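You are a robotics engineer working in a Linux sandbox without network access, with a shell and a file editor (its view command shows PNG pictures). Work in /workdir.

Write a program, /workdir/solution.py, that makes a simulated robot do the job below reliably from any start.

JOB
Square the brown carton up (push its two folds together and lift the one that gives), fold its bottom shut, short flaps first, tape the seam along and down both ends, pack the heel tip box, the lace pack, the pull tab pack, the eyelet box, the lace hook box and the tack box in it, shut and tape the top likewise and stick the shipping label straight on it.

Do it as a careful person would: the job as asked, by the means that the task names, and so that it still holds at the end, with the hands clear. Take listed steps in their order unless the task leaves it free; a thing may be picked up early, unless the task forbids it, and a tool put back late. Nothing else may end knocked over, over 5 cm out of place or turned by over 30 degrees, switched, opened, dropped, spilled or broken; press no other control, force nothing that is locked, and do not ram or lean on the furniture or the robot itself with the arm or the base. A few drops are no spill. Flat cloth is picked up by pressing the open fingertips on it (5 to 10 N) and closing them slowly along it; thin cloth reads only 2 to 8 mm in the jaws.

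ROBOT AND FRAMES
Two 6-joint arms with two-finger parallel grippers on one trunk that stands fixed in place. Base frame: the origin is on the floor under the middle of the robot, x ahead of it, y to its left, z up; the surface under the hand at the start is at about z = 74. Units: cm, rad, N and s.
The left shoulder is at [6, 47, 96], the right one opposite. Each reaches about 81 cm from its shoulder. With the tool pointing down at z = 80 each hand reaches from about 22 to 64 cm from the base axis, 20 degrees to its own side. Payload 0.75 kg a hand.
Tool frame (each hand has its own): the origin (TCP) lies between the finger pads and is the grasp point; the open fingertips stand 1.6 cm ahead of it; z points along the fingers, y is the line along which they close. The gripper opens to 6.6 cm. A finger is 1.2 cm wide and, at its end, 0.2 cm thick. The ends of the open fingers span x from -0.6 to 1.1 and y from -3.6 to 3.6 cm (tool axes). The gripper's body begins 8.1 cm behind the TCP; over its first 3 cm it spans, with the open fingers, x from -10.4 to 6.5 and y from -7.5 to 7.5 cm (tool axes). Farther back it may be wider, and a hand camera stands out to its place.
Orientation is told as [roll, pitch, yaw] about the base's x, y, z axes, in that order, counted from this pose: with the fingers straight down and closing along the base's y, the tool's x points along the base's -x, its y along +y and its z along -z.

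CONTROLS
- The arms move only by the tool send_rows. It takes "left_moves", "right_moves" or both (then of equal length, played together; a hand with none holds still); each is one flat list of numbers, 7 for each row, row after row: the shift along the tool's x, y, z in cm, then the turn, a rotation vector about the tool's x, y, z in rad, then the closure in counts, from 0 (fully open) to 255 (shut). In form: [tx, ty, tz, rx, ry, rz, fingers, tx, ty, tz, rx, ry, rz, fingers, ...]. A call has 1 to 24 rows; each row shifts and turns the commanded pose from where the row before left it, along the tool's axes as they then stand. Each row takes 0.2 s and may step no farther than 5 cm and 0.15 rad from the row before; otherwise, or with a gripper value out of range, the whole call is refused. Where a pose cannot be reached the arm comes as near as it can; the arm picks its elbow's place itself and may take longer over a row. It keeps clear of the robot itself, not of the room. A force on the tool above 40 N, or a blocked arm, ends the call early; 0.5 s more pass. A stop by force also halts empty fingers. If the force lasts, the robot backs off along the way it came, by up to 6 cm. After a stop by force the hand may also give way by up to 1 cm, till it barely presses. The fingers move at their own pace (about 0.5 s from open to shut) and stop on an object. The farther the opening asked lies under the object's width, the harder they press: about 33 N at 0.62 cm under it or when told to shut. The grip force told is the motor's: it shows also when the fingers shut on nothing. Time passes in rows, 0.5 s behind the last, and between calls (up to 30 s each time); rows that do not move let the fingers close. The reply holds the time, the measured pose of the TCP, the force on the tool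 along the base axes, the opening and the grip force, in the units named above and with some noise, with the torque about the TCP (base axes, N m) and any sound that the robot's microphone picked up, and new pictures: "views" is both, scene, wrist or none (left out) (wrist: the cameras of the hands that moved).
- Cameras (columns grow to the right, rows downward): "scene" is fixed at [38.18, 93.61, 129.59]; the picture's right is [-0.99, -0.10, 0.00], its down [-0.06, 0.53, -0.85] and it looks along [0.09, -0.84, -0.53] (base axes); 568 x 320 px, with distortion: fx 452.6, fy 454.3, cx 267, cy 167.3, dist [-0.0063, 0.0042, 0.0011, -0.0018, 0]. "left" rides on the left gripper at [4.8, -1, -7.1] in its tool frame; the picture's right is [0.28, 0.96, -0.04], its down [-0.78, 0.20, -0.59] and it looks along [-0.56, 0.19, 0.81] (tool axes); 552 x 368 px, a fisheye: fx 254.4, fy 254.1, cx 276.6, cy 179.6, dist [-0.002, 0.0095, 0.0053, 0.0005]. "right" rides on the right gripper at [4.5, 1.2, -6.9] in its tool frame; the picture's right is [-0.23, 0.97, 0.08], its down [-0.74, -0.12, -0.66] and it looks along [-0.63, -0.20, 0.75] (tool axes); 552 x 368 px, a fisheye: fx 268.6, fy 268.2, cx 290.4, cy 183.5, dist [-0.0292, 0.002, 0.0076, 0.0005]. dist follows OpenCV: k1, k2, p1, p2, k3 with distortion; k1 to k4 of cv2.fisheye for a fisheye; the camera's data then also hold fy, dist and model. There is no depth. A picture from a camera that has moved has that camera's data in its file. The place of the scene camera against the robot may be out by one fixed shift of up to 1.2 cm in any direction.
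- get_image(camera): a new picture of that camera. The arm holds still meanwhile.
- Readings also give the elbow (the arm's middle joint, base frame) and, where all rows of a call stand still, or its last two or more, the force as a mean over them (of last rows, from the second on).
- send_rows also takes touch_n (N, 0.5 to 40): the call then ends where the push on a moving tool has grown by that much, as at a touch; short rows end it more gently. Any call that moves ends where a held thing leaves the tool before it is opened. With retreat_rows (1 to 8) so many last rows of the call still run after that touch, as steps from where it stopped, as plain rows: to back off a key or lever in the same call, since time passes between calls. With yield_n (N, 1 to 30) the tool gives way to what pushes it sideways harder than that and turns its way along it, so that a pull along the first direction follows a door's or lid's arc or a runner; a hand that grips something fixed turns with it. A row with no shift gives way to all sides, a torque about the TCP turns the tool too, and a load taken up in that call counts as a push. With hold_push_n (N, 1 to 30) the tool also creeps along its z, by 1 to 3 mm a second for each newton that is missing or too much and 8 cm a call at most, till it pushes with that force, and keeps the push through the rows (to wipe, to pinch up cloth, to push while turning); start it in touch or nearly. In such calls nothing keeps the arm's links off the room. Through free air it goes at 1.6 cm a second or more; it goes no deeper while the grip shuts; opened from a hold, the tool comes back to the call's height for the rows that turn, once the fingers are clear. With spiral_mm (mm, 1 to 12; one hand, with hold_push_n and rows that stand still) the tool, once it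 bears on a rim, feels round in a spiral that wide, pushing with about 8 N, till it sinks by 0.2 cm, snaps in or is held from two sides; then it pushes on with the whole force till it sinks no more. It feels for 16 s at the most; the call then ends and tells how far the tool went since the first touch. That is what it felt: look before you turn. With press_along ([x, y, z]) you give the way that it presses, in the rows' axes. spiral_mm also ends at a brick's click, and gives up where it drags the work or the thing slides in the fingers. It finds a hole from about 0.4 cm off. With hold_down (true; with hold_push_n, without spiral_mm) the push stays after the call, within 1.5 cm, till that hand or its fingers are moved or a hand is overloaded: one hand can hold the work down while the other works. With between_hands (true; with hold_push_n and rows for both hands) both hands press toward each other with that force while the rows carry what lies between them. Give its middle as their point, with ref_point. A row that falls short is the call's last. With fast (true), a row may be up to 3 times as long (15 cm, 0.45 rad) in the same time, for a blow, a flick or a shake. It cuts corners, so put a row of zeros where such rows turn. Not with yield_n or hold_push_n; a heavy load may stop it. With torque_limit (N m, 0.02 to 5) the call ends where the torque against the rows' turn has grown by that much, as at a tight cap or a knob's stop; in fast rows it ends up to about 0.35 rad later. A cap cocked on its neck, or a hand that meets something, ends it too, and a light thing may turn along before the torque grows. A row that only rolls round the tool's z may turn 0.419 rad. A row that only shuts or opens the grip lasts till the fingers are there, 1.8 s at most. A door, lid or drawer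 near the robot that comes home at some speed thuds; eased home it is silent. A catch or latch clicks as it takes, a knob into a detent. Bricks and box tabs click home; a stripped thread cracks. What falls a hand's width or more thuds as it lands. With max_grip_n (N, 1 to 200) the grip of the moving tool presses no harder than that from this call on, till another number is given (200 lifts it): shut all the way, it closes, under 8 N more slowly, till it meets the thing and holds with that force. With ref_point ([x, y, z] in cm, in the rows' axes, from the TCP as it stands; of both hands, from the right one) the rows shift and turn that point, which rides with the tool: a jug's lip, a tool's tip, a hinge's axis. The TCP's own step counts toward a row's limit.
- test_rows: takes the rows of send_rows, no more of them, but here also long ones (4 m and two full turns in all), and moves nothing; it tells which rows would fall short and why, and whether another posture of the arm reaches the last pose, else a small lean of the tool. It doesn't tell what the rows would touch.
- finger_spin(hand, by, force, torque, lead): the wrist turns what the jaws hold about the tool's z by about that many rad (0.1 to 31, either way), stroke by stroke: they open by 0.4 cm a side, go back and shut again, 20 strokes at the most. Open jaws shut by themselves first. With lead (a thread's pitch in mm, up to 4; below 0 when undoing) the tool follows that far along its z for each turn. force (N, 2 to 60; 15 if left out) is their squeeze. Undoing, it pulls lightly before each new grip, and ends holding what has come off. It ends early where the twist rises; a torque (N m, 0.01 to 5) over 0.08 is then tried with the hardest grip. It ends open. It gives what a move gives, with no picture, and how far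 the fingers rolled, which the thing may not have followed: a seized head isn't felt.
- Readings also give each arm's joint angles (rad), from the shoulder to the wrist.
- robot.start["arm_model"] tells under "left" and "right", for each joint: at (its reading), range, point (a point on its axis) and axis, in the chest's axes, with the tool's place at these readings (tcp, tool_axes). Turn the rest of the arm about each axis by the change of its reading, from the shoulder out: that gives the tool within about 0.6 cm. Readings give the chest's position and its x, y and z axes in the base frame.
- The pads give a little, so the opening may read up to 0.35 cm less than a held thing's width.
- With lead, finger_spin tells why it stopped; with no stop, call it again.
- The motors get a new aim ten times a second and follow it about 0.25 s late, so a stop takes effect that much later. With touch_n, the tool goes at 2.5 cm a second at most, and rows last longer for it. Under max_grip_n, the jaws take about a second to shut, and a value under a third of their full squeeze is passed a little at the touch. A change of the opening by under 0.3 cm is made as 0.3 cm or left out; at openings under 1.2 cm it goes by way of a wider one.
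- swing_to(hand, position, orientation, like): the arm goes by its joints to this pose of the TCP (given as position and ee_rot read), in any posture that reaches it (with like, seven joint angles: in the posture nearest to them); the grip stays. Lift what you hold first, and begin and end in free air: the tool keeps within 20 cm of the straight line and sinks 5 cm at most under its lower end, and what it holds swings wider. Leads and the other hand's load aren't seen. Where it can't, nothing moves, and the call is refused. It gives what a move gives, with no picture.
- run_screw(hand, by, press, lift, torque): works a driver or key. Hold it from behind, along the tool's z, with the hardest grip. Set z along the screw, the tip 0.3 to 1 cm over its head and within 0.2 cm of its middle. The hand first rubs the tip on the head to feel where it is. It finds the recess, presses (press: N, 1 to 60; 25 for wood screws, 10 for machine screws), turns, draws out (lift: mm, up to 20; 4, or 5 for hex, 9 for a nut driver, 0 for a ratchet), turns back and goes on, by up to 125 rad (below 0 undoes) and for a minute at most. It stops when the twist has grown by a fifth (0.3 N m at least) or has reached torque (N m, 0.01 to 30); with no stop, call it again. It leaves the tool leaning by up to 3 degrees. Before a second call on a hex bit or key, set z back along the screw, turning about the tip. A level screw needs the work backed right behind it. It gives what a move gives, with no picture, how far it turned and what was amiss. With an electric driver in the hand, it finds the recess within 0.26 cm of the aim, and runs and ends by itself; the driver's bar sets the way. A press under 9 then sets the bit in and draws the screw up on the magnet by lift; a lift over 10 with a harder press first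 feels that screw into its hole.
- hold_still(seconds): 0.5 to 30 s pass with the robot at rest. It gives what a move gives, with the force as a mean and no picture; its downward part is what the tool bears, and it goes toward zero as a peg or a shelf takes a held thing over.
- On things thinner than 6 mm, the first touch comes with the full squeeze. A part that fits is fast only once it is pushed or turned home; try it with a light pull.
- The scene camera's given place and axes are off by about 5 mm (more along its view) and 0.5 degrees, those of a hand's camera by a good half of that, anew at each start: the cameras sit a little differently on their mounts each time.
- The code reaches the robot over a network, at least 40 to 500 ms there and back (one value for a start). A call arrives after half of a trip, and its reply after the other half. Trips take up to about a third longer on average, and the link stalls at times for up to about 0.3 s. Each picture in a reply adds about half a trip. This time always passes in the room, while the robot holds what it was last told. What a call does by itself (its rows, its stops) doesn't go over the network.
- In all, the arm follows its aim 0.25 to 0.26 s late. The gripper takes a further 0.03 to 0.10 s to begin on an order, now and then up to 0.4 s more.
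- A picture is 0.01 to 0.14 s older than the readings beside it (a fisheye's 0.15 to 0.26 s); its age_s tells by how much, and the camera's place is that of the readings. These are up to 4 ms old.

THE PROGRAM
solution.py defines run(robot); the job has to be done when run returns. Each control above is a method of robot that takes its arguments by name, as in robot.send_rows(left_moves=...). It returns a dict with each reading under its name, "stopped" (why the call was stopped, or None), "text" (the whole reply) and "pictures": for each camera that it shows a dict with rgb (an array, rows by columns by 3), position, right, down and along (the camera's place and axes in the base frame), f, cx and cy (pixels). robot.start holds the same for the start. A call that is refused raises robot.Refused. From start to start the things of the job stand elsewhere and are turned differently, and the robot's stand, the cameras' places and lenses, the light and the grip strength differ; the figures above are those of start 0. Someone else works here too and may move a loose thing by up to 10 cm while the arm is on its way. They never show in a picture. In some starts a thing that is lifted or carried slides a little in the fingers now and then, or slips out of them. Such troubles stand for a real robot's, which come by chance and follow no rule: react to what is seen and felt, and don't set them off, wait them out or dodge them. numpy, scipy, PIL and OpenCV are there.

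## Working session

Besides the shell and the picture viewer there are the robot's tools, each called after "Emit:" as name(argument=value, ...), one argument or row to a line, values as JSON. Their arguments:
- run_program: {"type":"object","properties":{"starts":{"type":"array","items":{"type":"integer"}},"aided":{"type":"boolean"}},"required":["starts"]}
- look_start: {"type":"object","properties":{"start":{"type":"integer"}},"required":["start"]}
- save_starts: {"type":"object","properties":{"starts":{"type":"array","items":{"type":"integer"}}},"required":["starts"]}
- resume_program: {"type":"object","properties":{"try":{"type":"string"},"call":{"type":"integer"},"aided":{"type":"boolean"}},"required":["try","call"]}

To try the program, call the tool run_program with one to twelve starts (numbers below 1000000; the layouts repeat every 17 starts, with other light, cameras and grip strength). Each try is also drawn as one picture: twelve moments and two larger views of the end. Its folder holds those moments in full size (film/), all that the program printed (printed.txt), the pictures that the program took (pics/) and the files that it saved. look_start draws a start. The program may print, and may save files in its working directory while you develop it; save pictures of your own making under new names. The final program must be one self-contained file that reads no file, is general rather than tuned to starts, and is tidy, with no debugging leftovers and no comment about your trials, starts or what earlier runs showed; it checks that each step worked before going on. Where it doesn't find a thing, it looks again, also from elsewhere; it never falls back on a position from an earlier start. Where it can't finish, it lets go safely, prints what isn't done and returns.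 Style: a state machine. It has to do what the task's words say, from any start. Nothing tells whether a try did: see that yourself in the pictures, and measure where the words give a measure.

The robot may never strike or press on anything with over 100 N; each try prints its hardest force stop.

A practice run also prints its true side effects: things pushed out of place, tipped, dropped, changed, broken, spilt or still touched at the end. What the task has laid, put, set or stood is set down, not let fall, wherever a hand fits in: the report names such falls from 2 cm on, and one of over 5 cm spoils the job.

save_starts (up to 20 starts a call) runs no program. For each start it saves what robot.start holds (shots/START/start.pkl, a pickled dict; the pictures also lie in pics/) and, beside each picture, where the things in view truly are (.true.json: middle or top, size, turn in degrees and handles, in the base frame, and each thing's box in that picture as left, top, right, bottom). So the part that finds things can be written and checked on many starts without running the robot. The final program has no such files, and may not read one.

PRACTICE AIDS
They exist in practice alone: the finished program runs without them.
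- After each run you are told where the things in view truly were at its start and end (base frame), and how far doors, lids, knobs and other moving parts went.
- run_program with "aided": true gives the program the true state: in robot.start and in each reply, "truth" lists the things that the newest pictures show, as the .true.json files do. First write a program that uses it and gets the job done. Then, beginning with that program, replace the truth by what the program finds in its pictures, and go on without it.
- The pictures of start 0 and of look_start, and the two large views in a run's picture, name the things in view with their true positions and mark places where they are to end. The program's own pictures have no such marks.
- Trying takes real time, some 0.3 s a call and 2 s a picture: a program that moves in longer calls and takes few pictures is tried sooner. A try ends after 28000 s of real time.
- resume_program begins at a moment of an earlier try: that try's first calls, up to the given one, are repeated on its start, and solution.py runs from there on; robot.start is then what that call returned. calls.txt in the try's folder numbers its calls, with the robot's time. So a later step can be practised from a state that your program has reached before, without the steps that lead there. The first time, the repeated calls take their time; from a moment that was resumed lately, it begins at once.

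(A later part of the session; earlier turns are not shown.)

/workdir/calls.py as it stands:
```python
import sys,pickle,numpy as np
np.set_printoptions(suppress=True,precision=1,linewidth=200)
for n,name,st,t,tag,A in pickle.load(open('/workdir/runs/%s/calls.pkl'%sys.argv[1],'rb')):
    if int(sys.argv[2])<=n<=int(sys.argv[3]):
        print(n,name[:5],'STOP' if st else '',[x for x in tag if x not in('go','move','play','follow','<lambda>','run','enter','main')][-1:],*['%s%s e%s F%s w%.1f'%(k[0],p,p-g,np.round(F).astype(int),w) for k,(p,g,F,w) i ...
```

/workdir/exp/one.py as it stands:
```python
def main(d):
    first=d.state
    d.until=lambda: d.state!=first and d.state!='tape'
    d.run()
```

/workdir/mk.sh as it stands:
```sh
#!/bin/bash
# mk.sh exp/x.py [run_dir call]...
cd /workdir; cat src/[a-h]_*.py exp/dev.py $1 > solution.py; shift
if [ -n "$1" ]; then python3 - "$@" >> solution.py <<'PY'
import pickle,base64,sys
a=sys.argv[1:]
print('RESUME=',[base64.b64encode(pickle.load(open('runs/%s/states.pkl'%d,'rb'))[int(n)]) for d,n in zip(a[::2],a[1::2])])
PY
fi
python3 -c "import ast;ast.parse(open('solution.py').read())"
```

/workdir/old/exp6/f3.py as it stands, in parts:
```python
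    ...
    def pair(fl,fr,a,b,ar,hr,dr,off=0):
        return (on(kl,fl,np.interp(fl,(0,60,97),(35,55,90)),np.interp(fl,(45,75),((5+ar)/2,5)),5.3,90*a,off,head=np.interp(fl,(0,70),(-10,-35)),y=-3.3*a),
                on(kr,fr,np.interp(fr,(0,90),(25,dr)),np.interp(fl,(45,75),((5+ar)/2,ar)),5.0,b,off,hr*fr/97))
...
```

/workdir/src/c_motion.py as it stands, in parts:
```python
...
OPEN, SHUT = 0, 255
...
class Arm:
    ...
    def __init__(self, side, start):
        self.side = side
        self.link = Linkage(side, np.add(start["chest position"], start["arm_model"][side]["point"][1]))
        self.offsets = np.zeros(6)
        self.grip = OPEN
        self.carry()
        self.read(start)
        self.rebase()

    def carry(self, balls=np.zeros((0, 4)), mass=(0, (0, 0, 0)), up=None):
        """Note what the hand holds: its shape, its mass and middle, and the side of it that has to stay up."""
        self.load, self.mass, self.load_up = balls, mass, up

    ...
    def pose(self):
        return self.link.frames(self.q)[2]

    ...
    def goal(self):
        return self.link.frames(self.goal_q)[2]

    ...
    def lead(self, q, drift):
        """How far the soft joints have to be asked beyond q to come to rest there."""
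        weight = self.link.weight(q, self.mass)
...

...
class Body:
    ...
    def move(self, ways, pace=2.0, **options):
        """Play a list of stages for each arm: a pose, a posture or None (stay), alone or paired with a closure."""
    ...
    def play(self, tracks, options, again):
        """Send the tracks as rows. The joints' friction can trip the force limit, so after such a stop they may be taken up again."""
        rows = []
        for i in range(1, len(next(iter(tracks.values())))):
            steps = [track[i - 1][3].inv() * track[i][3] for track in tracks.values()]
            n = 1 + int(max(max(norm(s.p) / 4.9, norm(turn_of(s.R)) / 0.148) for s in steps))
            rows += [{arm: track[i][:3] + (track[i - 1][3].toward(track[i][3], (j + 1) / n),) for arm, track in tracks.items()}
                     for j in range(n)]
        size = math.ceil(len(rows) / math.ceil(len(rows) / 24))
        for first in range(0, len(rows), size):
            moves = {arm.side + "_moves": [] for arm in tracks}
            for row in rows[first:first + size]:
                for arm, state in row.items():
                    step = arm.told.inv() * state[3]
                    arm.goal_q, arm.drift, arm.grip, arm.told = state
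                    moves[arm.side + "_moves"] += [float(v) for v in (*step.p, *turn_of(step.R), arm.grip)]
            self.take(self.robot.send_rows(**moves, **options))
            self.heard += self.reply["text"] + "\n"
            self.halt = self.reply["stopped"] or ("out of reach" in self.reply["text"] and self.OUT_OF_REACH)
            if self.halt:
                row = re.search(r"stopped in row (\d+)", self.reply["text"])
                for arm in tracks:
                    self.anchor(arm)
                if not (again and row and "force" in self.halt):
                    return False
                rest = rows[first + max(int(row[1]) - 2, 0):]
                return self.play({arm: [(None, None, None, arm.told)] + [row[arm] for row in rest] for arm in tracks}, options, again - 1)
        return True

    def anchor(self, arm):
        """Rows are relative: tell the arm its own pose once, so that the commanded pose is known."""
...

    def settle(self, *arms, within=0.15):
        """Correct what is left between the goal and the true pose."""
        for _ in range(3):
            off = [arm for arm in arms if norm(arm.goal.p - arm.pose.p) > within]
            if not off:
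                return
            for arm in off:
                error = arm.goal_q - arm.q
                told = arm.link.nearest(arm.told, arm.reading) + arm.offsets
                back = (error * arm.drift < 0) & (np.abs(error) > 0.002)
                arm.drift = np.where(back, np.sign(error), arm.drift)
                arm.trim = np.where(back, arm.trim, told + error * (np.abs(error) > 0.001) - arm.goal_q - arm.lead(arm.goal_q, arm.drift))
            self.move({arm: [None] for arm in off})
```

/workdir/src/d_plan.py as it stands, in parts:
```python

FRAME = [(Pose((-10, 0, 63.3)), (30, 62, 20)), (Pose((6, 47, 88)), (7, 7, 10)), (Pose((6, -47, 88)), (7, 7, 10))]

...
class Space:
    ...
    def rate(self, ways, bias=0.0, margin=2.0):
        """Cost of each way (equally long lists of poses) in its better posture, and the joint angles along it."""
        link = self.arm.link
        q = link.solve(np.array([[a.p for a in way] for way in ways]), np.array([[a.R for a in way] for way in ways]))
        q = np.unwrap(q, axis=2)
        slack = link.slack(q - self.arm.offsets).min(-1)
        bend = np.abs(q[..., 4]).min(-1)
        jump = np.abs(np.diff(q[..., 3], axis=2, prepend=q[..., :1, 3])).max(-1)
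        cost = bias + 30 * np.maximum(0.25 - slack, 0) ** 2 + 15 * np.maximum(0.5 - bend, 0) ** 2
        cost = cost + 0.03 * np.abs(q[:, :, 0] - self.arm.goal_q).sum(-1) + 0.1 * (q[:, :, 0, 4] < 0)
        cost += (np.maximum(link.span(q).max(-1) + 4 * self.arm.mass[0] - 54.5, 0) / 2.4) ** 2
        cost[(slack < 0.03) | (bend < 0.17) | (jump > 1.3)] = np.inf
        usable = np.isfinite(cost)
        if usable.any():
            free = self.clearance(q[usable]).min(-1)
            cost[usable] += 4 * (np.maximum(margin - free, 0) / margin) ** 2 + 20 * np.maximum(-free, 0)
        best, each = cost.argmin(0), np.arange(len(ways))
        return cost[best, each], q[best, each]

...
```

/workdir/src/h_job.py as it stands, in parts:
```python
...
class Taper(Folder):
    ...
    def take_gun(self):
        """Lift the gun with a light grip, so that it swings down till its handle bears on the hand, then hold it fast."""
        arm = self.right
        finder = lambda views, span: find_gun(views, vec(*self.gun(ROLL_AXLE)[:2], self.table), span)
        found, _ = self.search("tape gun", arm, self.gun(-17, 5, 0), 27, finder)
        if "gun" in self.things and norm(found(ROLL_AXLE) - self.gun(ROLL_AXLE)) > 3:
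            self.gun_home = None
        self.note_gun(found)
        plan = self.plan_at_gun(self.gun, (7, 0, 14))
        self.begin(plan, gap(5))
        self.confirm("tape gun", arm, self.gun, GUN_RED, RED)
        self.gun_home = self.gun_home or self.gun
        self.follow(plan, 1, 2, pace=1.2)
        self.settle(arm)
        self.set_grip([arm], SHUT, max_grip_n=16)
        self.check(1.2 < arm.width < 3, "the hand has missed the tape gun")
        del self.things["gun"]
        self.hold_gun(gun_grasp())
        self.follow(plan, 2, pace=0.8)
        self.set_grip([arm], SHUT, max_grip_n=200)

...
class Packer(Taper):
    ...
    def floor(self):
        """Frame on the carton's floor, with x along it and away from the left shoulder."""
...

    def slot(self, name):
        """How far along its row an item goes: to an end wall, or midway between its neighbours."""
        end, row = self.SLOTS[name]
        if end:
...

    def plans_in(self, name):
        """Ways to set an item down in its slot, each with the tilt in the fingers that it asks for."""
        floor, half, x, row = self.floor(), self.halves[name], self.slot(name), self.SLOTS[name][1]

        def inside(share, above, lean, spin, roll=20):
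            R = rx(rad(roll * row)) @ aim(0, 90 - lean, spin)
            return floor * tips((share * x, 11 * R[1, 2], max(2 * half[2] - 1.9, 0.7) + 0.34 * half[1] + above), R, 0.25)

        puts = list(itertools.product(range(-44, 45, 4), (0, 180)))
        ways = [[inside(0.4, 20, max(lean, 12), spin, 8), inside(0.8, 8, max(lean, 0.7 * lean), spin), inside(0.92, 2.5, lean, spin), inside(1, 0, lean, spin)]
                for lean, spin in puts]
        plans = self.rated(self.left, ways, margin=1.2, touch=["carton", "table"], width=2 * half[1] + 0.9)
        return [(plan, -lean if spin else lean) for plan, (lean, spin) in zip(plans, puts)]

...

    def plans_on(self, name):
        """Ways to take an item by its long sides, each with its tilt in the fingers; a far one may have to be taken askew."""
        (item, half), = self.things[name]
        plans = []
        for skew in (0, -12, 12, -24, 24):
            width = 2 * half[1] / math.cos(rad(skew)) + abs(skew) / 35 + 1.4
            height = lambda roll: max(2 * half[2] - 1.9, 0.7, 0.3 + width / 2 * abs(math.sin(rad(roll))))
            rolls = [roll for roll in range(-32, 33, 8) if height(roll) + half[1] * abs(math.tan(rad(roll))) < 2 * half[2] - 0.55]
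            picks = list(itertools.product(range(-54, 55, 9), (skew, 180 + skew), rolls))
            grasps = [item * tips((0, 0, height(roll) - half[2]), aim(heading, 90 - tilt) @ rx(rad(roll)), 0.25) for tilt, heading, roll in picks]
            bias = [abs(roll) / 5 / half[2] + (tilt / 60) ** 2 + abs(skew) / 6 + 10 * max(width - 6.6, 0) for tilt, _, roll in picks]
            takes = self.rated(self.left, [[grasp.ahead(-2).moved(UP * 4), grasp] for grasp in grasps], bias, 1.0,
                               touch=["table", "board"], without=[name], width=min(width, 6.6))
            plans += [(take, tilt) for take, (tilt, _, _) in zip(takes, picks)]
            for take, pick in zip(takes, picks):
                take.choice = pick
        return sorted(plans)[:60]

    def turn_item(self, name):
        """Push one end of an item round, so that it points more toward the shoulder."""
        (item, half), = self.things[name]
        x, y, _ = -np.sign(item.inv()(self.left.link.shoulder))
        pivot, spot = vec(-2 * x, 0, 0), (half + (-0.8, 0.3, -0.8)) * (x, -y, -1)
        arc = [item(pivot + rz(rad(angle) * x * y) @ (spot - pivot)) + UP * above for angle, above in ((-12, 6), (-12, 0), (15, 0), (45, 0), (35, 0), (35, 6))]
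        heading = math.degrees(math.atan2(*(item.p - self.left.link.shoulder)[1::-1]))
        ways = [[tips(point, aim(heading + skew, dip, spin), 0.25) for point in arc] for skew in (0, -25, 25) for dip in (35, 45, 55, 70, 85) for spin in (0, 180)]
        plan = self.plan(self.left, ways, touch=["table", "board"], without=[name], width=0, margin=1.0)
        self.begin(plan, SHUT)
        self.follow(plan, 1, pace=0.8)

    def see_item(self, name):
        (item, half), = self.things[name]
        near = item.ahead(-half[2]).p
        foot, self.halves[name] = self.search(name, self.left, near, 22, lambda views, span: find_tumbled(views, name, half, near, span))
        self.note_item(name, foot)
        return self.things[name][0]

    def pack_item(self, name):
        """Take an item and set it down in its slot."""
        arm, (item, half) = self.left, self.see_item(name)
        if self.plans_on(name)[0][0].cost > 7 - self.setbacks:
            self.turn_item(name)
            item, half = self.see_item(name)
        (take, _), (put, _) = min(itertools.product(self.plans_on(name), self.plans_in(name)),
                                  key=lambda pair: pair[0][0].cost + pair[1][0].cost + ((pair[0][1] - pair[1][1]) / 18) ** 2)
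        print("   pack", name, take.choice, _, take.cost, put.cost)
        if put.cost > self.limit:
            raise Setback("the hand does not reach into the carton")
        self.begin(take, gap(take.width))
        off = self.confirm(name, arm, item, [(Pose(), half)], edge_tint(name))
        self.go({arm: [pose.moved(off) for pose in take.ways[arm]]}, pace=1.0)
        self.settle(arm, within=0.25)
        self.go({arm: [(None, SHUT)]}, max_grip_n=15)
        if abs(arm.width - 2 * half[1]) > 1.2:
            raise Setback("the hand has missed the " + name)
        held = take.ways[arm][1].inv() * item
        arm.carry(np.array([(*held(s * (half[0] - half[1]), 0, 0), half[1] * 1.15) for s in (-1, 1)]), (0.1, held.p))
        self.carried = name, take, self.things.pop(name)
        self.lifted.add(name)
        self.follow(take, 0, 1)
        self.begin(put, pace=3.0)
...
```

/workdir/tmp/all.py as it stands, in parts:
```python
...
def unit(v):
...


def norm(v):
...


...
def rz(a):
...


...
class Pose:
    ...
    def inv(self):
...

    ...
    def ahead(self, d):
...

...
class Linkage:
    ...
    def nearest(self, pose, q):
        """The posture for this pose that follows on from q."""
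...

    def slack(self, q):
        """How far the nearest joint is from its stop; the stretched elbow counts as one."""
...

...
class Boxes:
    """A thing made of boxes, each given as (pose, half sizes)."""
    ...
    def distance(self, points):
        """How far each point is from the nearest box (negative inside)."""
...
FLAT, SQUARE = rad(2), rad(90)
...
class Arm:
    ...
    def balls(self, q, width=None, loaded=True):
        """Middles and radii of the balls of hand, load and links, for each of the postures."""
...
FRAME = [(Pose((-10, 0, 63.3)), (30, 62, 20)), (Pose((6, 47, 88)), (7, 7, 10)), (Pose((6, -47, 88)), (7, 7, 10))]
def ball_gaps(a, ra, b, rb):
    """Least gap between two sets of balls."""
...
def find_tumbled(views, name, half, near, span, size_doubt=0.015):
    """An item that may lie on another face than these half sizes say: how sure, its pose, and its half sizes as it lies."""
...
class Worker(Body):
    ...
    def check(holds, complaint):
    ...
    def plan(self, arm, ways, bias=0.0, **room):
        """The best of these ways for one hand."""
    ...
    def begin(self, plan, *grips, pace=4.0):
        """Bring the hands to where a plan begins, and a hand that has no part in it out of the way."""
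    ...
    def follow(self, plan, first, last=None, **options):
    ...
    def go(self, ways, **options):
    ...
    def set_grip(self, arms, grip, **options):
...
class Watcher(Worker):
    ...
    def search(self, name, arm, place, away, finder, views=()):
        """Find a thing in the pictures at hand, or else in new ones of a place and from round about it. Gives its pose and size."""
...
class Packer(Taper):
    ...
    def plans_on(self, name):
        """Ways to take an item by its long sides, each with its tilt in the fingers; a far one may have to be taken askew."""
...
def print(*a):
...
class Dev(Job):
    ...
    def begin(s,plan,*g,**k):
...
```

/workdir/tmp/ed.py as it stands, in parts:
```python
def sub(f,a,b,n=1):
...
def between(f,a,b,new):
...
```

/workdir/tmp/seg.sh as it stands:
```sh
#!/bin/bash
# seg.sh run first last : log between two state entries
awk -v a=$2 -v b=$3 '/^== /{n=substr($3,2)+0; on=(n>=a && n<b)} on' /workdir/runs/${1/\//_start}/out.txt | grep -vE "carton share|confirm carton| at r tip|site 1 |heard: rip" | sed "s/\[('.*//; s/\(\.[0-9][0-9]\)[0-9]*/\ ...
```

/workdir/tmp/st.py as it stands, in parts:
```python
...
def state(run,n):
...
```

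```bash
cd /workdir && cp -r src old/src13 && tmp/seg.sh 089/205 250 400 | head -70; cat tmp/st.py; sed -n 262,276p src/e_see.py
```

```text
== pack #250 t573 real727 cpu74
   search heel tip box 0.59 [27.89 41.11 75.68]
   pack heel tip box (-9, 180, 8) -20 3.40 0.52
   #252 begin pack_item cost 3.4 choice (-9, 180, 8) ['l']
   confirm heel tip box 0.83 [ 0.06 -0.04 -0.01] -0.00
   TXT 256 left hand out of reach, approached as far as the arm can: row 7 (row 7: the arm would meet the robot's body; short by 0.7 cm and 0.0 rad)
!! #257 pack a pose is out of reach 
   #257 at l tip[27.8 40.9 78.3] e[ 0.01 -0.02 -0.  ] F[ 2. -1.  0.] w6.6
       seen  (34.0 1.9 80.4) yaw -88.3 up 1.00 corner 89.4 [ 2  3 -1  0]
== pack #265 t599 real750 cpu77
   search heel tip box 0.69 [27.92 41.14 75.66]
   pack heel tip box (-9, 180, 8) -20 3.34 0.78
   #267 begin pack_item cost 3.3 choice (-9, 180, 8) ['l']
   confirm heel tip box 0.75 [ 0.07 -0.05 -0.  ] -0.00
   TXT 270 left hand out of reach, approached as far as the arm can: row 6 (row 6: the arm would meet the robot's body; short by 0.5 cm and 0.0 rad)
!! #271 pack a pose is out of reach 
   #271 at l tip[27.5 41.2 78.8] e[0.01 0.01 0.  ] F[ 0.  0. -1.] w6.6
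       seen  (34.0 1.9 80.4) yaw -88.2 up 1.00 corner 89.4 [ 2  3 -1  0]
== pack #279 t618 real770 cpu80
   search heel tip box 0.84 [27.92 41.13 75.64]
   pack heel tip box (-9, 180, 8) -20 3.25 0.78
   #281 begin pack_item cost 3.3 choice (-9, 180, 8) ['l']
   confirm heel tip box 0.84 [ 0.05 -0.02 -0.01] -0.00
   TXT 284 left hand out of reach, approached as far as the arm can: row 6 (row 6: the arm would meet the robot's body; short by 0.4 cm and 0.0 rad)
!! #285 pack a pose is out of reach 
   #285 at l tip[27.5 41.2 78.6] e[-0.07  0.   -0.04] F[-2.  2. -4.] w6.6
       seen  (34.1 1.9 80.4) yaw -88.3 up 1.00 corner 89.3 [ 3  2 -1  0]
== pack #293 t637 real787 cpu83
   search lace pack 0.83 [24.44 47.11 75.71]
   #295 begin turn_item cost 8.1 choice 8 ['l']
   search lace pack 0.84 [24.65 42.88 75.71]
   pack lace pack (9, -24, 16) 32 8.54 1.01
   #300 begin pack_item cost 8.5 choice (9, -24, 16) ['l']
   confirm lace pack 0.84 [ 0.04  0.09 -0.01] -0.00
   TXT 304 stopped in row 1 (left hand): the force on the tool passed its limit at 40 N
   #309 begin pack_item cost 1.0 choice 38 ['l']
       seen  (34.2 0.8 80.4) yaw -87.5 up 1.00 corner 88.4 [ 0 -5  2  1]
   inside lace pack 0.82 [ 7.37 -3.17 -0.08] z[0. 0. 1.] x[-0.99 -0.12  0.  ] 7.41
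== pack #319 t689 real836 cpu87
   search pull tab pack 0.82 [38.05 46.26 75.72]
   pack pull tab pack (-9, 0, 0) -20 0.35 0.34
   #321 begin pack_item cost 0.4 choice (-9, 0, 0) ['l']
   confirm pull tab pack 0.84 [ 0.04 -0.03  0.  ] -0.00
   #326 begin pack_item cost 0.3 choice 12 ['l']
       seen  (34.1 1.0 80.4) yaw -88.1 up 1.00 corner 89.6 [0 2 3 1]
   inside pull tab pack 0.84 [-7.27  3.52  0.04] z[0. 0. 1.] x[-1.   -0.04  0.  ] -7.89
== pack #336 t722 real869 cpu89
   search eyelet box 0.83 [41.21 38.9  75.77]
   pack eyelet box (-18, 180, 0) -20 0.20 0.99
   #338 begin pack_item cost 0.2 choice (-18, 180, 0) ['l']
   confirm eyelet box 0.84 [-0.01 -0.07  0.  ] -0.00
   #343 begin pack_item cost 1.0 choice 12 ['l']
       seen  (34.1 0.9 80.4) yaw -88.3 up 1.00 corner 89.6 [ 1 -6  3  0]
   inside eyelet box 0.86 [-8.16 -3.75 -0.04] z[0. 0. 1.] x[-1.   -0.03  0.  ] -8.31
== pack #352 t756 real902 cpu92
   search lace hook box 0.97 [33.25 53.11 75.82]
   pack lace hook box (0, 180, 0) 4 0.08 0.65
   #354 begin pack_item cost 0.1 choice (0, 180, 0) ['l']
   confirm lace hook box 0.82 [ 0.02 -0.05 -0.  ] -0.00
   #359 begin pack_item cost 0.7 choice 24 ['l']
       seen  (34.0 0.8 80.4) yaw -88.1 up 1.00 corner 90.9 [ 0 -3  2  1]
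       TRUE  (34.4 1.1 80.3) yaw -88.1 up 1.00 corner 88.3 [0 0 1 0]
   inside lace hook box 0.78 [-0.18  3.99  0.  ] z[0. 0. 1.] x[-1.    0.03  0.  ] 0.16
== pack #370 t793 real941 cpu98
   search tack box 0.81 [32.57 31.95 75.77]
   pack tack box (18, 180, 0) 16 0.17 0.20
   #372 begin pack_item cost 0.2 choice (18, 180, 0) ['l']
   confirm tack box 0.83 [ 0.19 -0.1  -0.01] 0.00
   #377 begin pack_item cost 0.2 choice 30 ['l']
       seen  (34.2 1.0 80.4) yaw -87.8 up 1.00 corner 89.9 [1 3 2 0]
"""load a Dev from a run's state"""
import sys; sys.path.insert(0,'/workdir'); sys.path.insert(0,'/workdir/tmp')
import dry; from dry import *
from plan import draw as top
def state(run,n):
    k=int(run.split('start')[1].split('_')[0])%17
    D=world(k); st=dec(pickle.loads(zlib.decompress(pickle.load(open('/workdir/runs/%s/states.pkl'%run,'rb'))[n])))
    st.pop('n'); rep=st.pop('reply'); arms=st.pop('arms'); eyes=st.pop('eyes'); D.__dict__.update(st)
    for s in SIDES: D.arms[s].__dict__.update(arms[s].__dict__)
    D.reply={**D.reply,**rep}; D.survey=getattr(D,D.state)
    return D
def limits(D,plan,width=6.6,skip=()):
    for arm,q in plan.angles.items():
        c,r=arm.balls(q,width); out=[]
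        G=dict(D.things,frame=FRAME,table=[(Pose((60,0,D.table-10)),(60,90,10))])
        for i in range(len(q)):
            d,n,b=min((float((Boxes(g).distance(c[i])-r).min()),n,int((Boxes(g).distance(c[i])-r).argmin())) for n,g in G.items() if n not in skip)
            out.append('%s:%d %.1f'%(n[:5],b-len(r),d))
        print(arm.side,' | '.join(out))
    grid = plan_grid(near + top, span + 5, 0.2)
    plan = plan_view(views, grid, ITEMS[name][1])
    face, words = (filled(plan, 5), oblong(half), 0.8), (1.5 * (filled(plan, 5) - plan), oblong(half * (0.75, 0.6, 1)), 0.8)
    guesses = [(score, pose.moved(-top)) for score, pose in matches(grid, range(0, 180, 6), 6, face, words, count=4)]
    return locate(views, parts, edge_tint(name), guesses, doubt)


def find_tumbled(views, name, half, near, span, size_doubt=0.015):
    """An item that may lie on another face than these half sizes say: how sure, its pose, and its half sizes as it lies."""
    sure, pose, scale = find_item(views, name, half, near, span, size_doubt)
    found = [(sure, pose, half * scale)]
    for sizes in np.sort(half)[np.array([[2, 1, 0], [2, 0, 1], [1, 0, 2]])]:
        if found[0][0] < 0.7 and sizes[2] != half[2]:
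            sure, pose, scale = find_item(views, name, sizes, near, span, size_doubt)
            found.append((sure - 0.1, pose, sizes * scale))
```

```bash
cd /workdir && cat > tmp/q1.py <<'E'
from st import *
D=state('089_start205',250)
name='heel tip box'
pl=D.plans_on(name)
for p,t in pl[:12]:
    q=p.angles[D.left]; c,r=D.left.balls(q,6.4)
    links=10
    print(p.choice,round(p.cost,2),'frame',(Boxes(FRAME).distance(c[...,:-1,:])-r[:-1])[:, :-9].min(-1),'own',ball_gaps(c[..., :-links - 1, :], r[:-links - 1], c[..., 2 - links:, :], r[2 - links:]), q[-1], D.left.link.slack(q))
E
python3 tmp/q1.py; grep -h "would meet" runs/08*/out.txt | wc -l;  grep  "out of reach" runs/08*/out.txt | grep TXT | cut -c1-200
```

```text
(0, 0, -8) 3.05 frame [7.15 3.64] own [10.11 10.72] [ 0.38  0.12  2.51 -0.23  0.58  0.65] [0.65 0.6 ]
(0, 180, 8) 3.15 frame [3.39 3.3 ] own [ 9.09 10.06] [ 0.39  0.11  2.53 -0.23  0.58 -2.49] [0.5  0.57]
(9, 0, -8) 3.16 frame [6.36 2.08] own [10.39 10.88] [ 0.45  0.06  2.62 -0.48  0.44  0.97] [0.54 0.49]
(-9, 180, 8) 3.27 frame [1.31 1.47] own [ 9.68 10.54] [ 0.46  0.06  2.63 -0.49  0.43 -2.15] [0.52 0.47]
(9, 180, 8) 3.38 frame [5.77 5.4 ] own [7.74 9.46] [ 0.33  0.18  2.42 -0.1   0.74 -2.67] [0.36 0.38]
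(-9, 0, -8) 3.84 frame [7.64 5.19] own [ 9.69 10.4 ] [ 0.33  0.19  2.4  -0.1   0.74  0.47] [0.76 0.7 ]
(18, 0, -8) 3.87 frame [5.55 0.56] own [10.52 10.85] [ 0.54  0.04  2.72 -0.98  0.36  1.55] [0.43 0.39]
(-9, 180, 16) 3.9 frame [2.67 2.39] own [ 9.35 10.25] [ 0.57  0.12  2.58 -0.61  0.58 -1.95] [0.58 0.53]
(9, 0, -16) 4.2 frame [6.38 1.78] own [ 9.99 10.55] [ 0.56  0.13  2.56 -0.6   0.58  1.18] [0.59 0.55]
(-18, 180, 16) 4.47 frame [1.57 0.57] own [ 9.76 10.55] [ 0.67  0.11  2.66 -0.94  0.52 -1.5 ] [0.48 0.44]
(0, 180, 16) 4.49 frame [4.34 3.93] own [8.82 9.79] [ 0.49  0.16  2.48 -0.38  0.69 -2.26] [0.68 0.63]
(0, 0, 0) 4.49 frame [6.9 3.8] own [10.35 10.91] [0.26 0.09 2.55 0.   0.5  0.33] [0.61 0.56]
3
runs/083_start1/out.txt:   TXT 202 right hand out of reach, approached as far as the arm can: row 7 (row 7: the arm can't take that pose from this posture; short by 0.8 cm and
runs/083_start13/out.txt:   TXT 223 left hand out of reach, approached as far as the arm can: row 1 (row 1: the arm can't take that pose from this posture; short by 1.0 cm and 
runs/084_start132/out.txt:   TXT 510 right hand out of reach, approached as far as the arm can: row 5 (row 5: the arm can't take that pose from this posture; short by 0.5 cm and
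runs/089_start205/out.txt:   TXT 256 left hand out of reach, approached as far as the arm can: row 7 (row 7: the arm would meet the robot's body; short by 0.7 cm and 0.0 rad)
runs/089_start205/out.txt:   TXT 270 left hand out of reach, approached as far as the arm can: row 6 (row 6: the arm would meet the robot's body; short by 0.5 cm and 0.0 rad)
runs/089_start205/out.txt:   TXT 284 left hand out of reach, approached as far as the arm can: row 6 (row 6: the arm would meet the robot's body; short by 0.4 cm and 0.0 rad)
runs/089_start212/out.txt:   TXT 627 right hand out of reach, approached as far as the arm can: row 14 (row 14: joint 6 at its end (1 is at the shoulder); short by 2.3 cm and 0.
runs/089_start213/out.txt:   TXT 251 left hand out of reach, approached as far as the arm can: row 1 (row 1: the arm can't take that pose from this posture; short by 2.7 cm and 
```

```bash
cd /workdir && cat tmp/ed.py && cat > tmp/e1.py <<'E'
from ed import *
sub('src/d_plan.py','(Pose((6, 47, 88)), (7, 7, 10)), (Pose((6, -47, 88)), (7, 7, 10))','(Pose((6, 47, 88)), (8.8, 8, 10)), (Pose((6, -47, 88)), (8.8, 8, 10))')
sub('src/d_plan.py','''        cost[(slack < 0.03)''','''        cost += sum(8 * (np.abs(q - barred).max(-1).min(-1) < 0.15) for barred in self.arm.barred)
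        cost[(slack < 0.03)''')
sub('src/c_motion.py','''        self.grip = OPEN
        self.carry()''','''        self.grip = OPEN
        self.barred = []
        self.carry()''')
sub('src/c_motion.py','''                for arm in tracks:
                    self.anchor(arm)
                if not (again''','''                for arm in tracks:
                    arm.barred += [arm.q] * (arm.side + " hand out of reach" in text)
                    self.anchor(arm)
                if not (again''')
sub('src/c_motion.py','''            self.heard += self.reply["text"] + "\\n"
            self.halt = self.reply["stopped"] or ("out of reach" in self.reply["text"] and self.OUT_OF_REACH)
            if self.halt:
                row = re.search(r"stopped in row (\\d+)", self.reply["text"])''','''            text = self.reply["text"]
            self.heard += text + "\\n"
            self.halt = self.reply["stopped"] or ("out of reach" in text and self.OUT_OF_REACH)
            if self.halt:
                row = re.search(r"stopped in row (\\d+)", text)''')
sub('src/c_motion.py','''        """Correct what is left between the goal and the true pose."""
        for _ in range(3):
            off = [arm for arm in arms if norm(arm.goal.p - arm.pose.p) > within]
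            if not off:
                return
            for arm in off:
                error = arm.goal_q - arm.q
                told = arm.link.nearest(arm.told, arm.reading) + arm.offsets
                back = (error * arm.drift < 0) & (np.abs(error) > 0.002)
                arm.drift = np.where(back, np.sign(error), arm.drift)
                arm.trim = np.where(back, arm.trim, told + error * (np.abs(error) > 0.001) - arm.goal_q - arm.lead(arm.goal_q, arm.drift))
            self.move({arm: [None] for arm in off})
''','''        """Correct what is left between the goal and the true pose, unless the hand is blocked. Tells whether it is free."""
        for _ in range(3):
            if within < norm(arm.goal.p - arm.pose.p) < 1.15:
                error = arm.goal_q - arm.q
                told = arm.link.nearest(arm.told, arm.reading) + arm.offsets
                back = (error * arm.drift < 0) & (np.abs(error) > 0.002)
                arm.drift = np.where(back, np.sign(error), arm.drift)
                arm.trim = np.where(back, arm.trim, told + error * (np.abs(error) > 0.001) - arm.goal_q - arm.lead(arm.goal_q, arm.drift))
                self.move({arm: [None]})
        return norm(arm.goal.p - arm.pose.p) < 1.0
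''')
sub('src/c_motion.py','def settle(self, *arms, within','def settle(self, arm, within')
sub('src/h_job.py','''        self.settle(arm)
        self.set_grip([arm], SHUT, max_grip_n=16)''','''        self.check(self.settle(arm), "the hand does not get to the tape gun")
        self.set_grip([arm], SHUT, max_grip_n=16)''')
sub('src/h_job.py','''        self.settle(arm, within=0.25)
        self.go({arm: [(None, SHUT)]}, max_grip_n=15)''','''        self.check(self.settle(arm, within=0.25), "the hand does not get to the " + name)
        self.go({arm: [(None, SHUT)]}, max_grip_n=15)''')
sub('src/h_job.py','''floor, half, x, row = self.floor(), self.halves[name], self.slot(name)''','''floor, half, x, row = self.floor(), self.things[name][0][1], self.slot(name)''')
sub('src/h_job.py','''    def plans_on(self, name):
        """Ways to take an item by its long sides, each with its tilt in the fingers; a far one may have to be taken askew."""
        (item, half), = self.things[name]
        plans = []
        for skew in (0, -12, 12, -24, 24):''','''    def plans_on(self, name, item, half):
        """Ways to take an item across its y, each with its tilt in the fingers; a far one may have to be taken askew."""
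        plans = []
        for skew in (0, -12, 12, -24, 24, -33, 33):''')
between('src/h_job.py','    def see_item(self, name):','        print("   pack"','''    def see_item(self, name):
        """Find an item anew, and give the ways to take it; a short one is noted crosswise if it is easier to take by its ends."""
        (item, half), = self.things[name]
        near = item.ahead(-half[2]).p
        foot, half = self.search(name, self.left, near, 22, lambda views, span: find_tumbled(views, name, self.halves[name], near, span))
        self.halves[name], item = half, foot.ahead(half[2])
        boxes = [(item, half)] + [(item * Pose(R=rz(SQUARE)), half[[1, 0, 2]])] * int(half[0] < 2.95)
        takes, self.things[name] = min(((self.plans_on(name, *box), [box]) for box in boxes), key=lambda entry: entry[0][0][0].cost)
        return takes

    def pack_item(self, name):
        """Take an item and set it down in its slot."""
        arm, takes = self.left, self.see_item(name)
        push = self.plan_push(name)
        if takes[0][0].cost > push.cost + 9 - 2 * self.setbacks:
            self.begin(push, SHUT)
            self.follow(push, 1, pace=0.8)
            takes = self.see_item(name)
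        (item, half), = self.things[name]
        (take, _), (put, _) = min(itertools.product(takes, self.plans_in(name)),
                                  key=lambda pair: pair[0][0].cost + pair[1][0].cost + ((pair[0][1] - pair[1][1]) / 18) ** 2)
''')
sub('src/h_job.py','''    def turn_item(self, name):
        """Push one end of an item round, so that it points more toward the shoulder."""
        (item, half), = self.things[name]
        x, y, _ = -np.sign(item.inv()(self.left.link.shoulder))
''','''    def plan_push(self, name):
        """Push one end of a far item that lies across round, so that it points more toward the shoulder."""
        (item, half), = self.things[name]
        outward = -item.inv()(self.left.link.shoulder)[:2]
        x, y = np.sign(outward)
''')
sub('src/h_job.py','''        plan = self.plan(self.left, ways, touch=["table", "board"], without=[name], width=0, margin=1.0)
        self.begin(plan, SHUT)
        self.follow(plan, 1, pace=0.8)
''','''        needless = norm(outward) < 45 or abs(unit(outward)[1]) < 0.5
        return self.plan(self.left, ways, 6 * needless, touch=["table", "board"], without=[name], width=0, margin=1.0)
''')
E
python3 tmp/e1.py; grep -n "settle(" src/*.py; grep -n -A12 "def between" tmp/ed.py
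```

```text
def sub(f,a,b,n=1):
    s=open('/workdir/'+f).read(); assert s.count(a)>=1,(f,a[:60]); assert n!=1 or s.count(a)==1,('many',f,a[:60]); open('/workdir/'+f,'w').write(s.replace(a,b))
def between(f,a,b,new):
    s=open('/workdir/'+f).read(); i=s.index(a); j=s.index(b,i) if b else len(s); open('/workdir/'+f,'w').write(s[:i]+new+s[j:])
src/c_motion.py:174:    def settle(self, arm, within=0.15):
src/g_fold.py:156:        self.settle(lifter, within=0.1)
src/g_fold.py:240:        self.settle(holder, within=0.5)
src/h_job.py:57:        self.check(self.settle(arm), "the hand does not get to the tape gun")
src/h_job.py:294:        self.check(self.settle(arm, within=0.25), "the hand does not get to the " + name)
src/h_job.py:306:        self.settle(arm, within=0.25)
src/h_job.py:342:        self.settle(arm)
src/h_job.py:344:        self.settle(arm)
src/h_job.py:376:        self.settle(arm)
3:def between(f,a,b,new):
4-    s=open('/workdir/'+f).read(); i=s.index(a); j=s.index(b,i) if b else len(s); open('/workdir/'+f,'w').write(s[:i]+new+s[j:])
```

```bash
cd /workdir && cat > tmp/e1.py <<'E'
from ed import *
sub('src/h_job.py','min(((self.plans_on(name, *box), [box]) for box in boxes), key=lambda entry: entry[0][0][0].cost)','min((self.plans_on(name, *box), [box]) for box in boxes)')
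sub('src/h_job.py','(half + (-0.8, 0.3, -0.8))','(half + (-0.6, 0.3, -0.8))')
E
python3 tmp/e1.py; grep -h "^== pack" runs/089_start218/out.txt runs/089_start212/out.txt runs/089_start208/out.txt | cut -c1-20 | tr '\n' ' '; ./mk.sh exp/one.py 089_start208 359 089_start205 250 089_start212 314
```

```text
== pack #240 t573 re == pack #274 t641 re == pack #291 t678 re == pack #301 t692 re == pack #311 t708 re == pack #321 t723 re == pack #338 t762 re == pack #357 t800 re == pack #374 t838 re == pack #248 t588 re == pack #278 t651 re == pack #297 t695 re == pack #314 t731 re == pack #339 t770 re == pack #356 t808 re == pack #372 t841 re == pack #243 t563 re == pack #262 t602 re == pack #277 t632 re == pack #287 t647 re == pack #309 t693 re == pack #326 t728 re == pack #343 t759 re == pack #359 t794 re == pack #374 t826 re == pack #384 t841 re == pack #394 t855 re == pack #404 t870 re 
```

Emit:
resume_program(
  try="089_start208",
  call=359,
  aided=true,
)

```text
start 208: the program ran to its end; ended at 829 s after 17 calls; force stops 1, the hardest at 40 N; side effects: none; picture: runs/090_start208/film.png
truly, at the start (base frame, cm): brown carton middle [50.0, 11.5, 74.9], turned -107.0 degrees; heel tip box middle [67.0, 30.0, 77.1], turned 53.0 degrees; brown carton inside top [45.8, 12.8, 83.6], turned -107.0 degrees; lace pack middle [65.6, 40.6, 76.6], turned -86.0 degrees; pull tab pack middle [58.7, 31.2, 76.4], turned 83.0 degrees; eyelet box middle [57.4, 41.4, 76.9], turned -148.0 degrees; lace hook box middle [72.4, 41.0, 76.9], turned 9.0 degrees; tack box middle [75.5, 29.5, 76.8], turned 78.0 degrees; shipping label middle [66.8, -41.3, 82.2], turned -96.0 degrees; brown carton back bottom flap middle [36.0, -1.9, 75.9], turned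 to 0.0 degrees (shut 90.0, open 0.0); brown carton right bottom flap middle [35.3, -5.4, 75.2], turned to -0.0 degrees (shut 90.0, open 0.0); brown carton back wall middle [44.9, -4.8, 75.9], turned to 178.0 degrees (shut 90.0, open 0.0); brown carton front bottom flap middle [41.1, 14.3, 74.9], turned to 0.0 degrees (shut 90.0, open 0.0); brown carton back top flap middle [53.9, -7.6, 75.9], turned to 0.0 degrees (shut 90.0, open 0.0); brown carton left bottom flap middle [42.5, 17.5, 75.6], turned to 0.0 degrees (shut 90.0, open 0.0); brown carton left wall middle [51.1, 14.8, 75.6], turned to 2.0 degrees (shut 90.0, open 0.0)
truly, at the end (base frame, cm): brown carton middle [52.9, 12.2, 80.0], turned -82.0 degrees; heel tip box middle [49.2, 3.7, 77.3], turned -83.0 degrees; brown carton inside top [44.3, 11.0, 75.5], turned -82.0 degrees; lace pack middle [41.1, 3.3, 76.7], turned -88.0 degrees; pull tab pack middle [46.9, 18.6, 76.6], turned -82.0 degrees; eyelet box middle [39.6, 18.2, 77.0], turned -83.0 degrees; lace hook box middle [48.4, 11.1, 76.7], turned -81.0 degrees; tack box middle [40.7, 11.0, 76.6], turned 5.0 degrees; shipping label middle [66.8, -41.3, 82.2], turned -96.0 degrees; brown carton front top flap middle [53.0, 12.2, 89.3], turned to -0.7 degrees (shut 90.0, open 0.0); brown carton back top flap middle [35.9, 9.4, 89.3], turned to 1.3 degrees (shut 90.0, open 0.0); brown carton left top flap middle [42.7, 22.9, 89.0], turned to -0.0 degrees (shut 90.0, open 0.0); brown carton right top flap middle [46.0, -1.3, 89.0], turned to 0.0 degrees (shut 90.0, open 0.0); brown carton back wall middle [35.8, 9.4, 80.0], turned to 91.7 degrees (shut 90.0, open 0.0); brown carton left wall middle [42.7, 22.9, 80.0], turned to 88.3 degrees (shut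 90.0, open 0.0); brown carton right wall middle [46.0, -1.3, 80.0], turned to 88.3 degrees (shut 90.0, open 0.0)
truly, parts that move: brown carton back bottom flap turns from 90 (shut) to 0 (open) degrees: 0 at the start, 0 to 90.3 on the way, 90.1 at the end; brown carton right bottom flap turns from 90 (shut) to 0 (open) degrees: -0 at the start, -1.6 to 139.9 on the way, 89.9 at the end; brown carton back wall turns from 90 (shut) to 0 (open) degrees: 178 at the start, 48.5 to 178 on the way, 91.7 at the end; brown carton front bottom flap turns from 90 (shut) to 0 (open) degrees: 0 at the start, -2.5 to 90.3 on the way, 90.1 at the end; brown carton back top flap turns from 90 (shut) to 0 (open) degrees: 0 at the start, -0.2 to 3.6 on the way, 1.3 at the end; brown carton left bottom flap turns from 90 (shut) to 0 (open) degrees: 0 at the start, 0 to 143.2 on the way, 89.8 at the end; brown carton left wall turns from 90 (shut) to 0 (open) degrees: 2 at the start, 2 to 131.5 on the way, 88.3 at the end; brown carton left top flap turns from 90 (shut) to 0 (open) degrees: 0 at the start, 0 to 0 on the way, -0 at the end
```

Emit:
resume_program(
  try="089_start205",
  call=250,
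  aided=true,
)

```text
start 205: the program ran to its end; ended at 768 s after 100 calls; force stops 0; side effects: none; picture: runs/091_start205/film.png
truly, at the start (base frame, cm): brown carton middle [43.6, 16.3, 74.9], turned -77.0 degrees; heel tip box middle [27.8, 41.4, 77.2], turned 5.0 degrees; brown carton inside top [39.3, 15.4, 83.6], turned -77.0 degrees; lace pack middle [24.3, 47.4, 76.5], turned 6.0 degrees; pull tab pack middle [37.9, 46.7, 76.4], turned 49.0 degrees; eyelet box middle [41.0, 39.3, 76.9], turned 146.0 degrees; lace hook box middle [33.0, 53.5, 76.9], turned -70.0 degrees; tack box middle [32.1, 34.1, 76.8], turned 155.0 degrees; shipping label middle [73.0, -24.3, 82.3], turned -78.0 degrees; brown carton back bottom flap middle [38.2, -2.3, 75.9], turned to 0.0 degrees (shut 90.0, open 0.0); brown carton right bottom flap middle [39.3, -5.6, 75.2], turned to -0.0 degrees (shut 90.0, open 0.0); brown carton front bottom flap middle [34.5, 14.3, 74.9], turned to 0.0 degrees (shut 90.0, open 0.0); brown carton left bottom flap middle [34.1, 17.8, 75.6], turned to 0.0 degrees (shut 90.0, open 0.0); brown carton back wall middle [47.3, -0.2, 75.9], turned to 178.0 degrees (shut 90.0, open 0.0); brown carton left wall middle [42.8, 19.8, 75.6], turned to 2.0 degrees (shut 90.0, open 0.0); spares board middle [32.5, 44.2, 75.0], turned 30.0 degrees
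truly, at the end (base frame, cm): brown carton middle [42.9, 2.8, 80.0], turned -88.0 degrees; heel tip box middle [38.8, -5.5, 77.4], turned 93.0 degrees; brown carton inside top [34.2, 2.5, 75.5], turned -88.0 degrees; lace pack middle [30.0, -5.5, 76.7], turned 92.0 degrees; pull tab pack middle [37.5, 9.7, 76.6], turned -85.0 degrees; eyelet box middle [29.9, 10.0, 77.1], turned 93.0 degrees; lace hook box middle [37.9, 2.1, 76.8], turned 93.0 degrees; tack box middle [30.3, 2.6, 76.6], turned 92.0 degrees; shipping label middle [73.0, -24.3, 82.3], turned -78.0 degrees; brown carton front top flap middle [42.9, 2.8, 89.4], turned to -0.0 degrees (shut 90.0, open 0.0); brown carton back top flap middle [25.5, 1.8, 89.4], turned to 0.1 degrees (shut 90.0, open 0.0); brown carton left top flap middle [33.8, 14.5, 89.0], turned to 0.0 degrees (shut 90.0, open 0.0); brown carton right top flap middle [34.6, -9.9, 89.0], turned to -0.0 degrees (shut 90.0, open 0.0); brown carton back wall middle [25.5, 1.8, 80.0], turned to 91.7 degrees (shut 90.0, open 0.0); brown carton left wall middle [33.8, 14.5, 80.0], turned to 88.3 degrees (shut 90.0, open 0.0); brown carton right wall middle [34.6, -9.9, 80.0], turned to 88.3 degrees (shut 90.0, open 0.0)
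truly, parts that move: brown carton back bottom flap turns from 90 (shut) to 0 (open) degrees: 0 at the start, 0 to 90.3 on the way, 90.2 at the end; brown carton right bottom flap turns from 90 (shut) to 0 (open) degrees: -0 at the start, -0 to 143 on the way, 89.9 at the end; brown carton front bottom flap turns from 90 (shut) to 0 (open) degrees: 0 at the start, 0 to 90.3 on the way, 90.2 at the end; brown carton left bottom flap turns from 90 (shut) to 0 (open) degrees: 0 at the start, -0.3 to 143 on the way, 89.9 at the end; brown carton back wall turns from 90 (shut) to 0 (open) degrees: 178 at the start, 47.5 to 178 on the way, 91.7 at the end; brown carton left wall turns from 90 (shut) to 0 (open) degrees: 2 at the start, 2 to 132.5 on the way, 88.3 at the end; brown carton left top flap turns from 90 (shut) to 0 (open) degrees: 0 at the start, 0 to 0 on the way, 0 at the end; brown carton back top flap turns from 90 (shut) to 0 (open) degrees: 0 at the start, -0.1 to 2.8 on the way, 0.1 at the end
```

```bash
cd /workdir && ls -t runs | head -3; for d in $(ls -t runs | head -2); do echo $d; grep -E "^==|^!!|pack [a-z]|inside|FAIL|TXT|END|begin pack_item cost [0-9]{2}" runs/$d/out.txt | cut -c1-150; done
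```

```text
091_start205
090_start208
089_start212
091_start205
== pack #250 t573 real0 cpu1
   pack heel tip box (-9, 0, -8) -20 3.5769610045252507 0.5275099215257073
   inside heel tip box 0.7777777777777778 [ 7.37  4.14 -0.1 ] z[0. 0. 1.] x[-1.   -0.04  0.  ] 7.749862390248482
== pack #267 t601 real32 cpu5
   pack lace pack (-18, 0, 0) -20 0.1327638805020405 0.8549903223489483
   inside lace pack 0.6153846153846154 [ 7.29 -4.53  0.03] z[0. 0. 1.] x[-1.    0.02  0.  ] 7.434889867582446
== pack #284 t634 real68 cpu8
   pack pull tab pack (-9, 0, 0) -20 0.3731928933655044 0.356586388348153
   inside pull tab pack 0.8611111111111112 [-7.78  3.92 -0.04] z[0. 0. 1.] x[-1.   -0.04  0.  ] -7.89801299532804
== pack #301 t667 real103 cpu11
   pack eyelet box (-18, 180, 0) -20 0.13639957703449676 0.4663945699090385
   inside eyelet box 0.868421052631579 [-8.08 -3.78 -0.07] z[0. 0. 1.] x[-1.   -0.02  0.  ] -8.308543494813222
== pack #317 t699 real134 cpu14
   pack lace hook box (0, 180, 0) 4 0.08634549153063283 0.40968273700702396
   inside lace hook box 0.7834915323532915 [0.35 3.76 0.  ] z[0. 0. 1.] x[-1.    0.04  0.  ] -0.2795753747563161
== pack #334 t737 real174 cpu19
   pack tack box (0, 180, 0) 4 0.04711865665315838 0.286291975792351
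   inside tack box 0.8275862068965517 [-0.62 -3.72  0.03] z[0. 0. 1.] x[-1.    0.01  0.  ] -0.8315529295078741
== shut_short_flaps #350 t768 real203 cpu22
END #350 t768 real203
090_start208
== pack #359 t794 real0 cpu1
   pack tack box (45, 180, 0) 20 6.910811734566542 0.6944982368773764
   inside tack box 0.8245614035087719 [-0.76 -3.65  0.1 ] z[-0.  0.  1.] x[0.05 1.   0.  ] -1.1248785903407086
== shut_short_flaps #376 t828 real41 cpu4
END #376 t828 real41
```

```bash
cd /workdir && grep -n "def plan_push\|def see_item\|barred" src/*.py | head; tmp/seg.sh 089/213 376 420 | cut -c1-170 | head -40; python3 calls.py 089_start213 376 392 | cut -c1-220
```

```text
src/c_motion.py:33:        self.barred = []
src/c_motion.py:156:                    arm.barred += [arm.q] * (arm.side + " hand out of reach" in text)
src/d_plan.py:44:        cost += sum(8 * (np.abs(q - barred).max(-1).min(-1) < 0.15) for barred in self.arm.barred)
src/h_job.py:255:    def plan_push(self, name):
src/h_job.py:267:    def see_item(self, name):
== shut_long_flaps #376 t857 real1124 cpu122
   #376 begin tuck cost 1.6 choice 2 ['r', 'l']
       meant (36.1 -7.6 80.5) yaw -80.6 up 1.00 corner 89.2 [ 1 87 52 87]
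       seen  (40.8 -6.4 80.5) yaw -92.8 up 1.00 corner 89.5 [ 0 70  1 72]
!! #392 shut_long_flaps the long flap has not gone over the short ones 
   #392 at l tip[20.5  4.5 97.7] e[ 0.04 -0.27 -0.2 ] F[  1. -15.  -2.] w6.57
       seen  (40.9 -6.4 80.5) yaw -92.8 up 1.00 corner 89.5 [ 1 70  2 72]
== shut_long_flaps #400 t905 real1200 cpu127
   site 15 1.05
   shift to [ 39.29  12.12 -77.69]
   #401 begin shift cost 0.4 choice 135 ['l']
       seen  (39.1 11.6 80.5) yaw -79.8 up 1.00 corner 89.7 [ 1 70  0 72]
   #413 begin tuck cost 0.6 choice 2 ['l', 'r']
       seen  (39.2 11.8 80.5) yaw -77.3 up 1.00 corner 89.5 [ 2 86 49 88]
   site 35 2.15
   shift to [ 39.9   -8.49 -27.87]
   #427 begin shift cost 0.4 choice 4 ['l']
       seen  (40.3 -8.5 80.5) yaw -28.1 up 1.00 corner 89.8 [ 0 86 50 88]
   #439 begin fold_long cost 1.6 choice 33 ['l', 'r']
       seen  (40.4 -8.2 80.5) yaw -27.5 up 1.00 corner 89.6 [51 87 52 89]
377 send_  ['arrives'] l[ 27.2  -5.4 122.4] e[ 0.1 -0.2  0.1] F[-2 10 -4] w0.0 r[ 26.3 -18.3 102.5] e[ 0.3 -0.  -0. ] F[10  8  4] w6.6
378 send_  ['arrives'] l[22.5 -3.2 91.3] e[ 0.3 -0.1 -0.3] F[2 3 4] w0.0 r[ 26.3 -18.3 102.5] e[ 0.3 -0.  -0. ] F[10  8  4] w6.6
379 send_  ['arrives'] l[22.5 -3.1 91.3] e[ 0.2 -0.  -0.3] F[3 7 3] w0.0 r[40.  -7.1 96.8] e[ 0.2 -0.2  0. ] F[-17 -21  -7] w6.6
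381 send_  ['tuck'] l[22.5 -3.1 91.3] e[ 0.2 -0.  -0.3] F[2 6 4] w0.0 r[39.9 -7.  84.5] e[ 0.1 -0.1  0.8] F[ 3  3 11] w5.9
382 send_  ['settle'] l[22.5 -3.1 91.3] e[ 0.2 -0.  -0.3] F[2 6 4] w0.0 r[39.9 -7.  83.2] e[ 0.1 -0.1 -0.6] F[5 4 6] w5.8
383 send_  ['settle'] l[22.5 -3.1 91.3] e[ 0.2 -0.  -0.3] F[1 6 3] w0.0 r[39.7 -7.1 83. ] e[-0.1 -0.1 -0.8] F[-1 -3 -9] w5.8
384 send_  ['settle'] l[22.5 -3.1 91.3] e[ 0.2 -0.  -0.3] F[2 6 3] w0.0 r[39.7 -6.9 84. ] e[-0.1  0.   0.2] F[ 5  4 -3] w5.8
385 send_  ['tuck'] l[28.2 -4.1 85.5] e[-4.  -2.7  1.1] F[-23  -9  20] w0.0 r[41.4 -7.4 85.3] e[ 1.6 -0.4  1.5] F[ 7 -3 -2] w6.1
386 hold_  ['shut_long_flaps'] l[28.2 -4.1 85.5] e[-4.  -2.6  1.1] F[-23  -8  19] w0.0 r[41.4 -7.4 85.3] e[ 1.6 -0.4  1.5] F[ 7 -3 -2] w6.2
387 send_  ['tuck'] l[31.6 -2.6 85.5] e[-0.6 -1.2  1.1] F[-4 -6 13] w0.0 r[39.7 -6.8 96.6] e[-0.2  0.1 -0.1] F[-6 -8 -8] w6.6
388 send_  ['tuck'] l[27.2 -2.5 92.7] e[ 0.2 -0.2 -0.2] F[  2 -16  -5] w0.0 r[39.7 -6.8 96.7] e[-0.1  0.2 -0. ] F[-6 -8 -8] w6.6
389 send_  ['arrives'] l[20.5  4.5 97.7] e[ 0.  -0.3 -0.2] F[  1 -15  -2] w6.6 r[ 25.8 -16.  103.4] e[ 0.3 -0.2  0.1] F[ 9 12  6] w6.6
```

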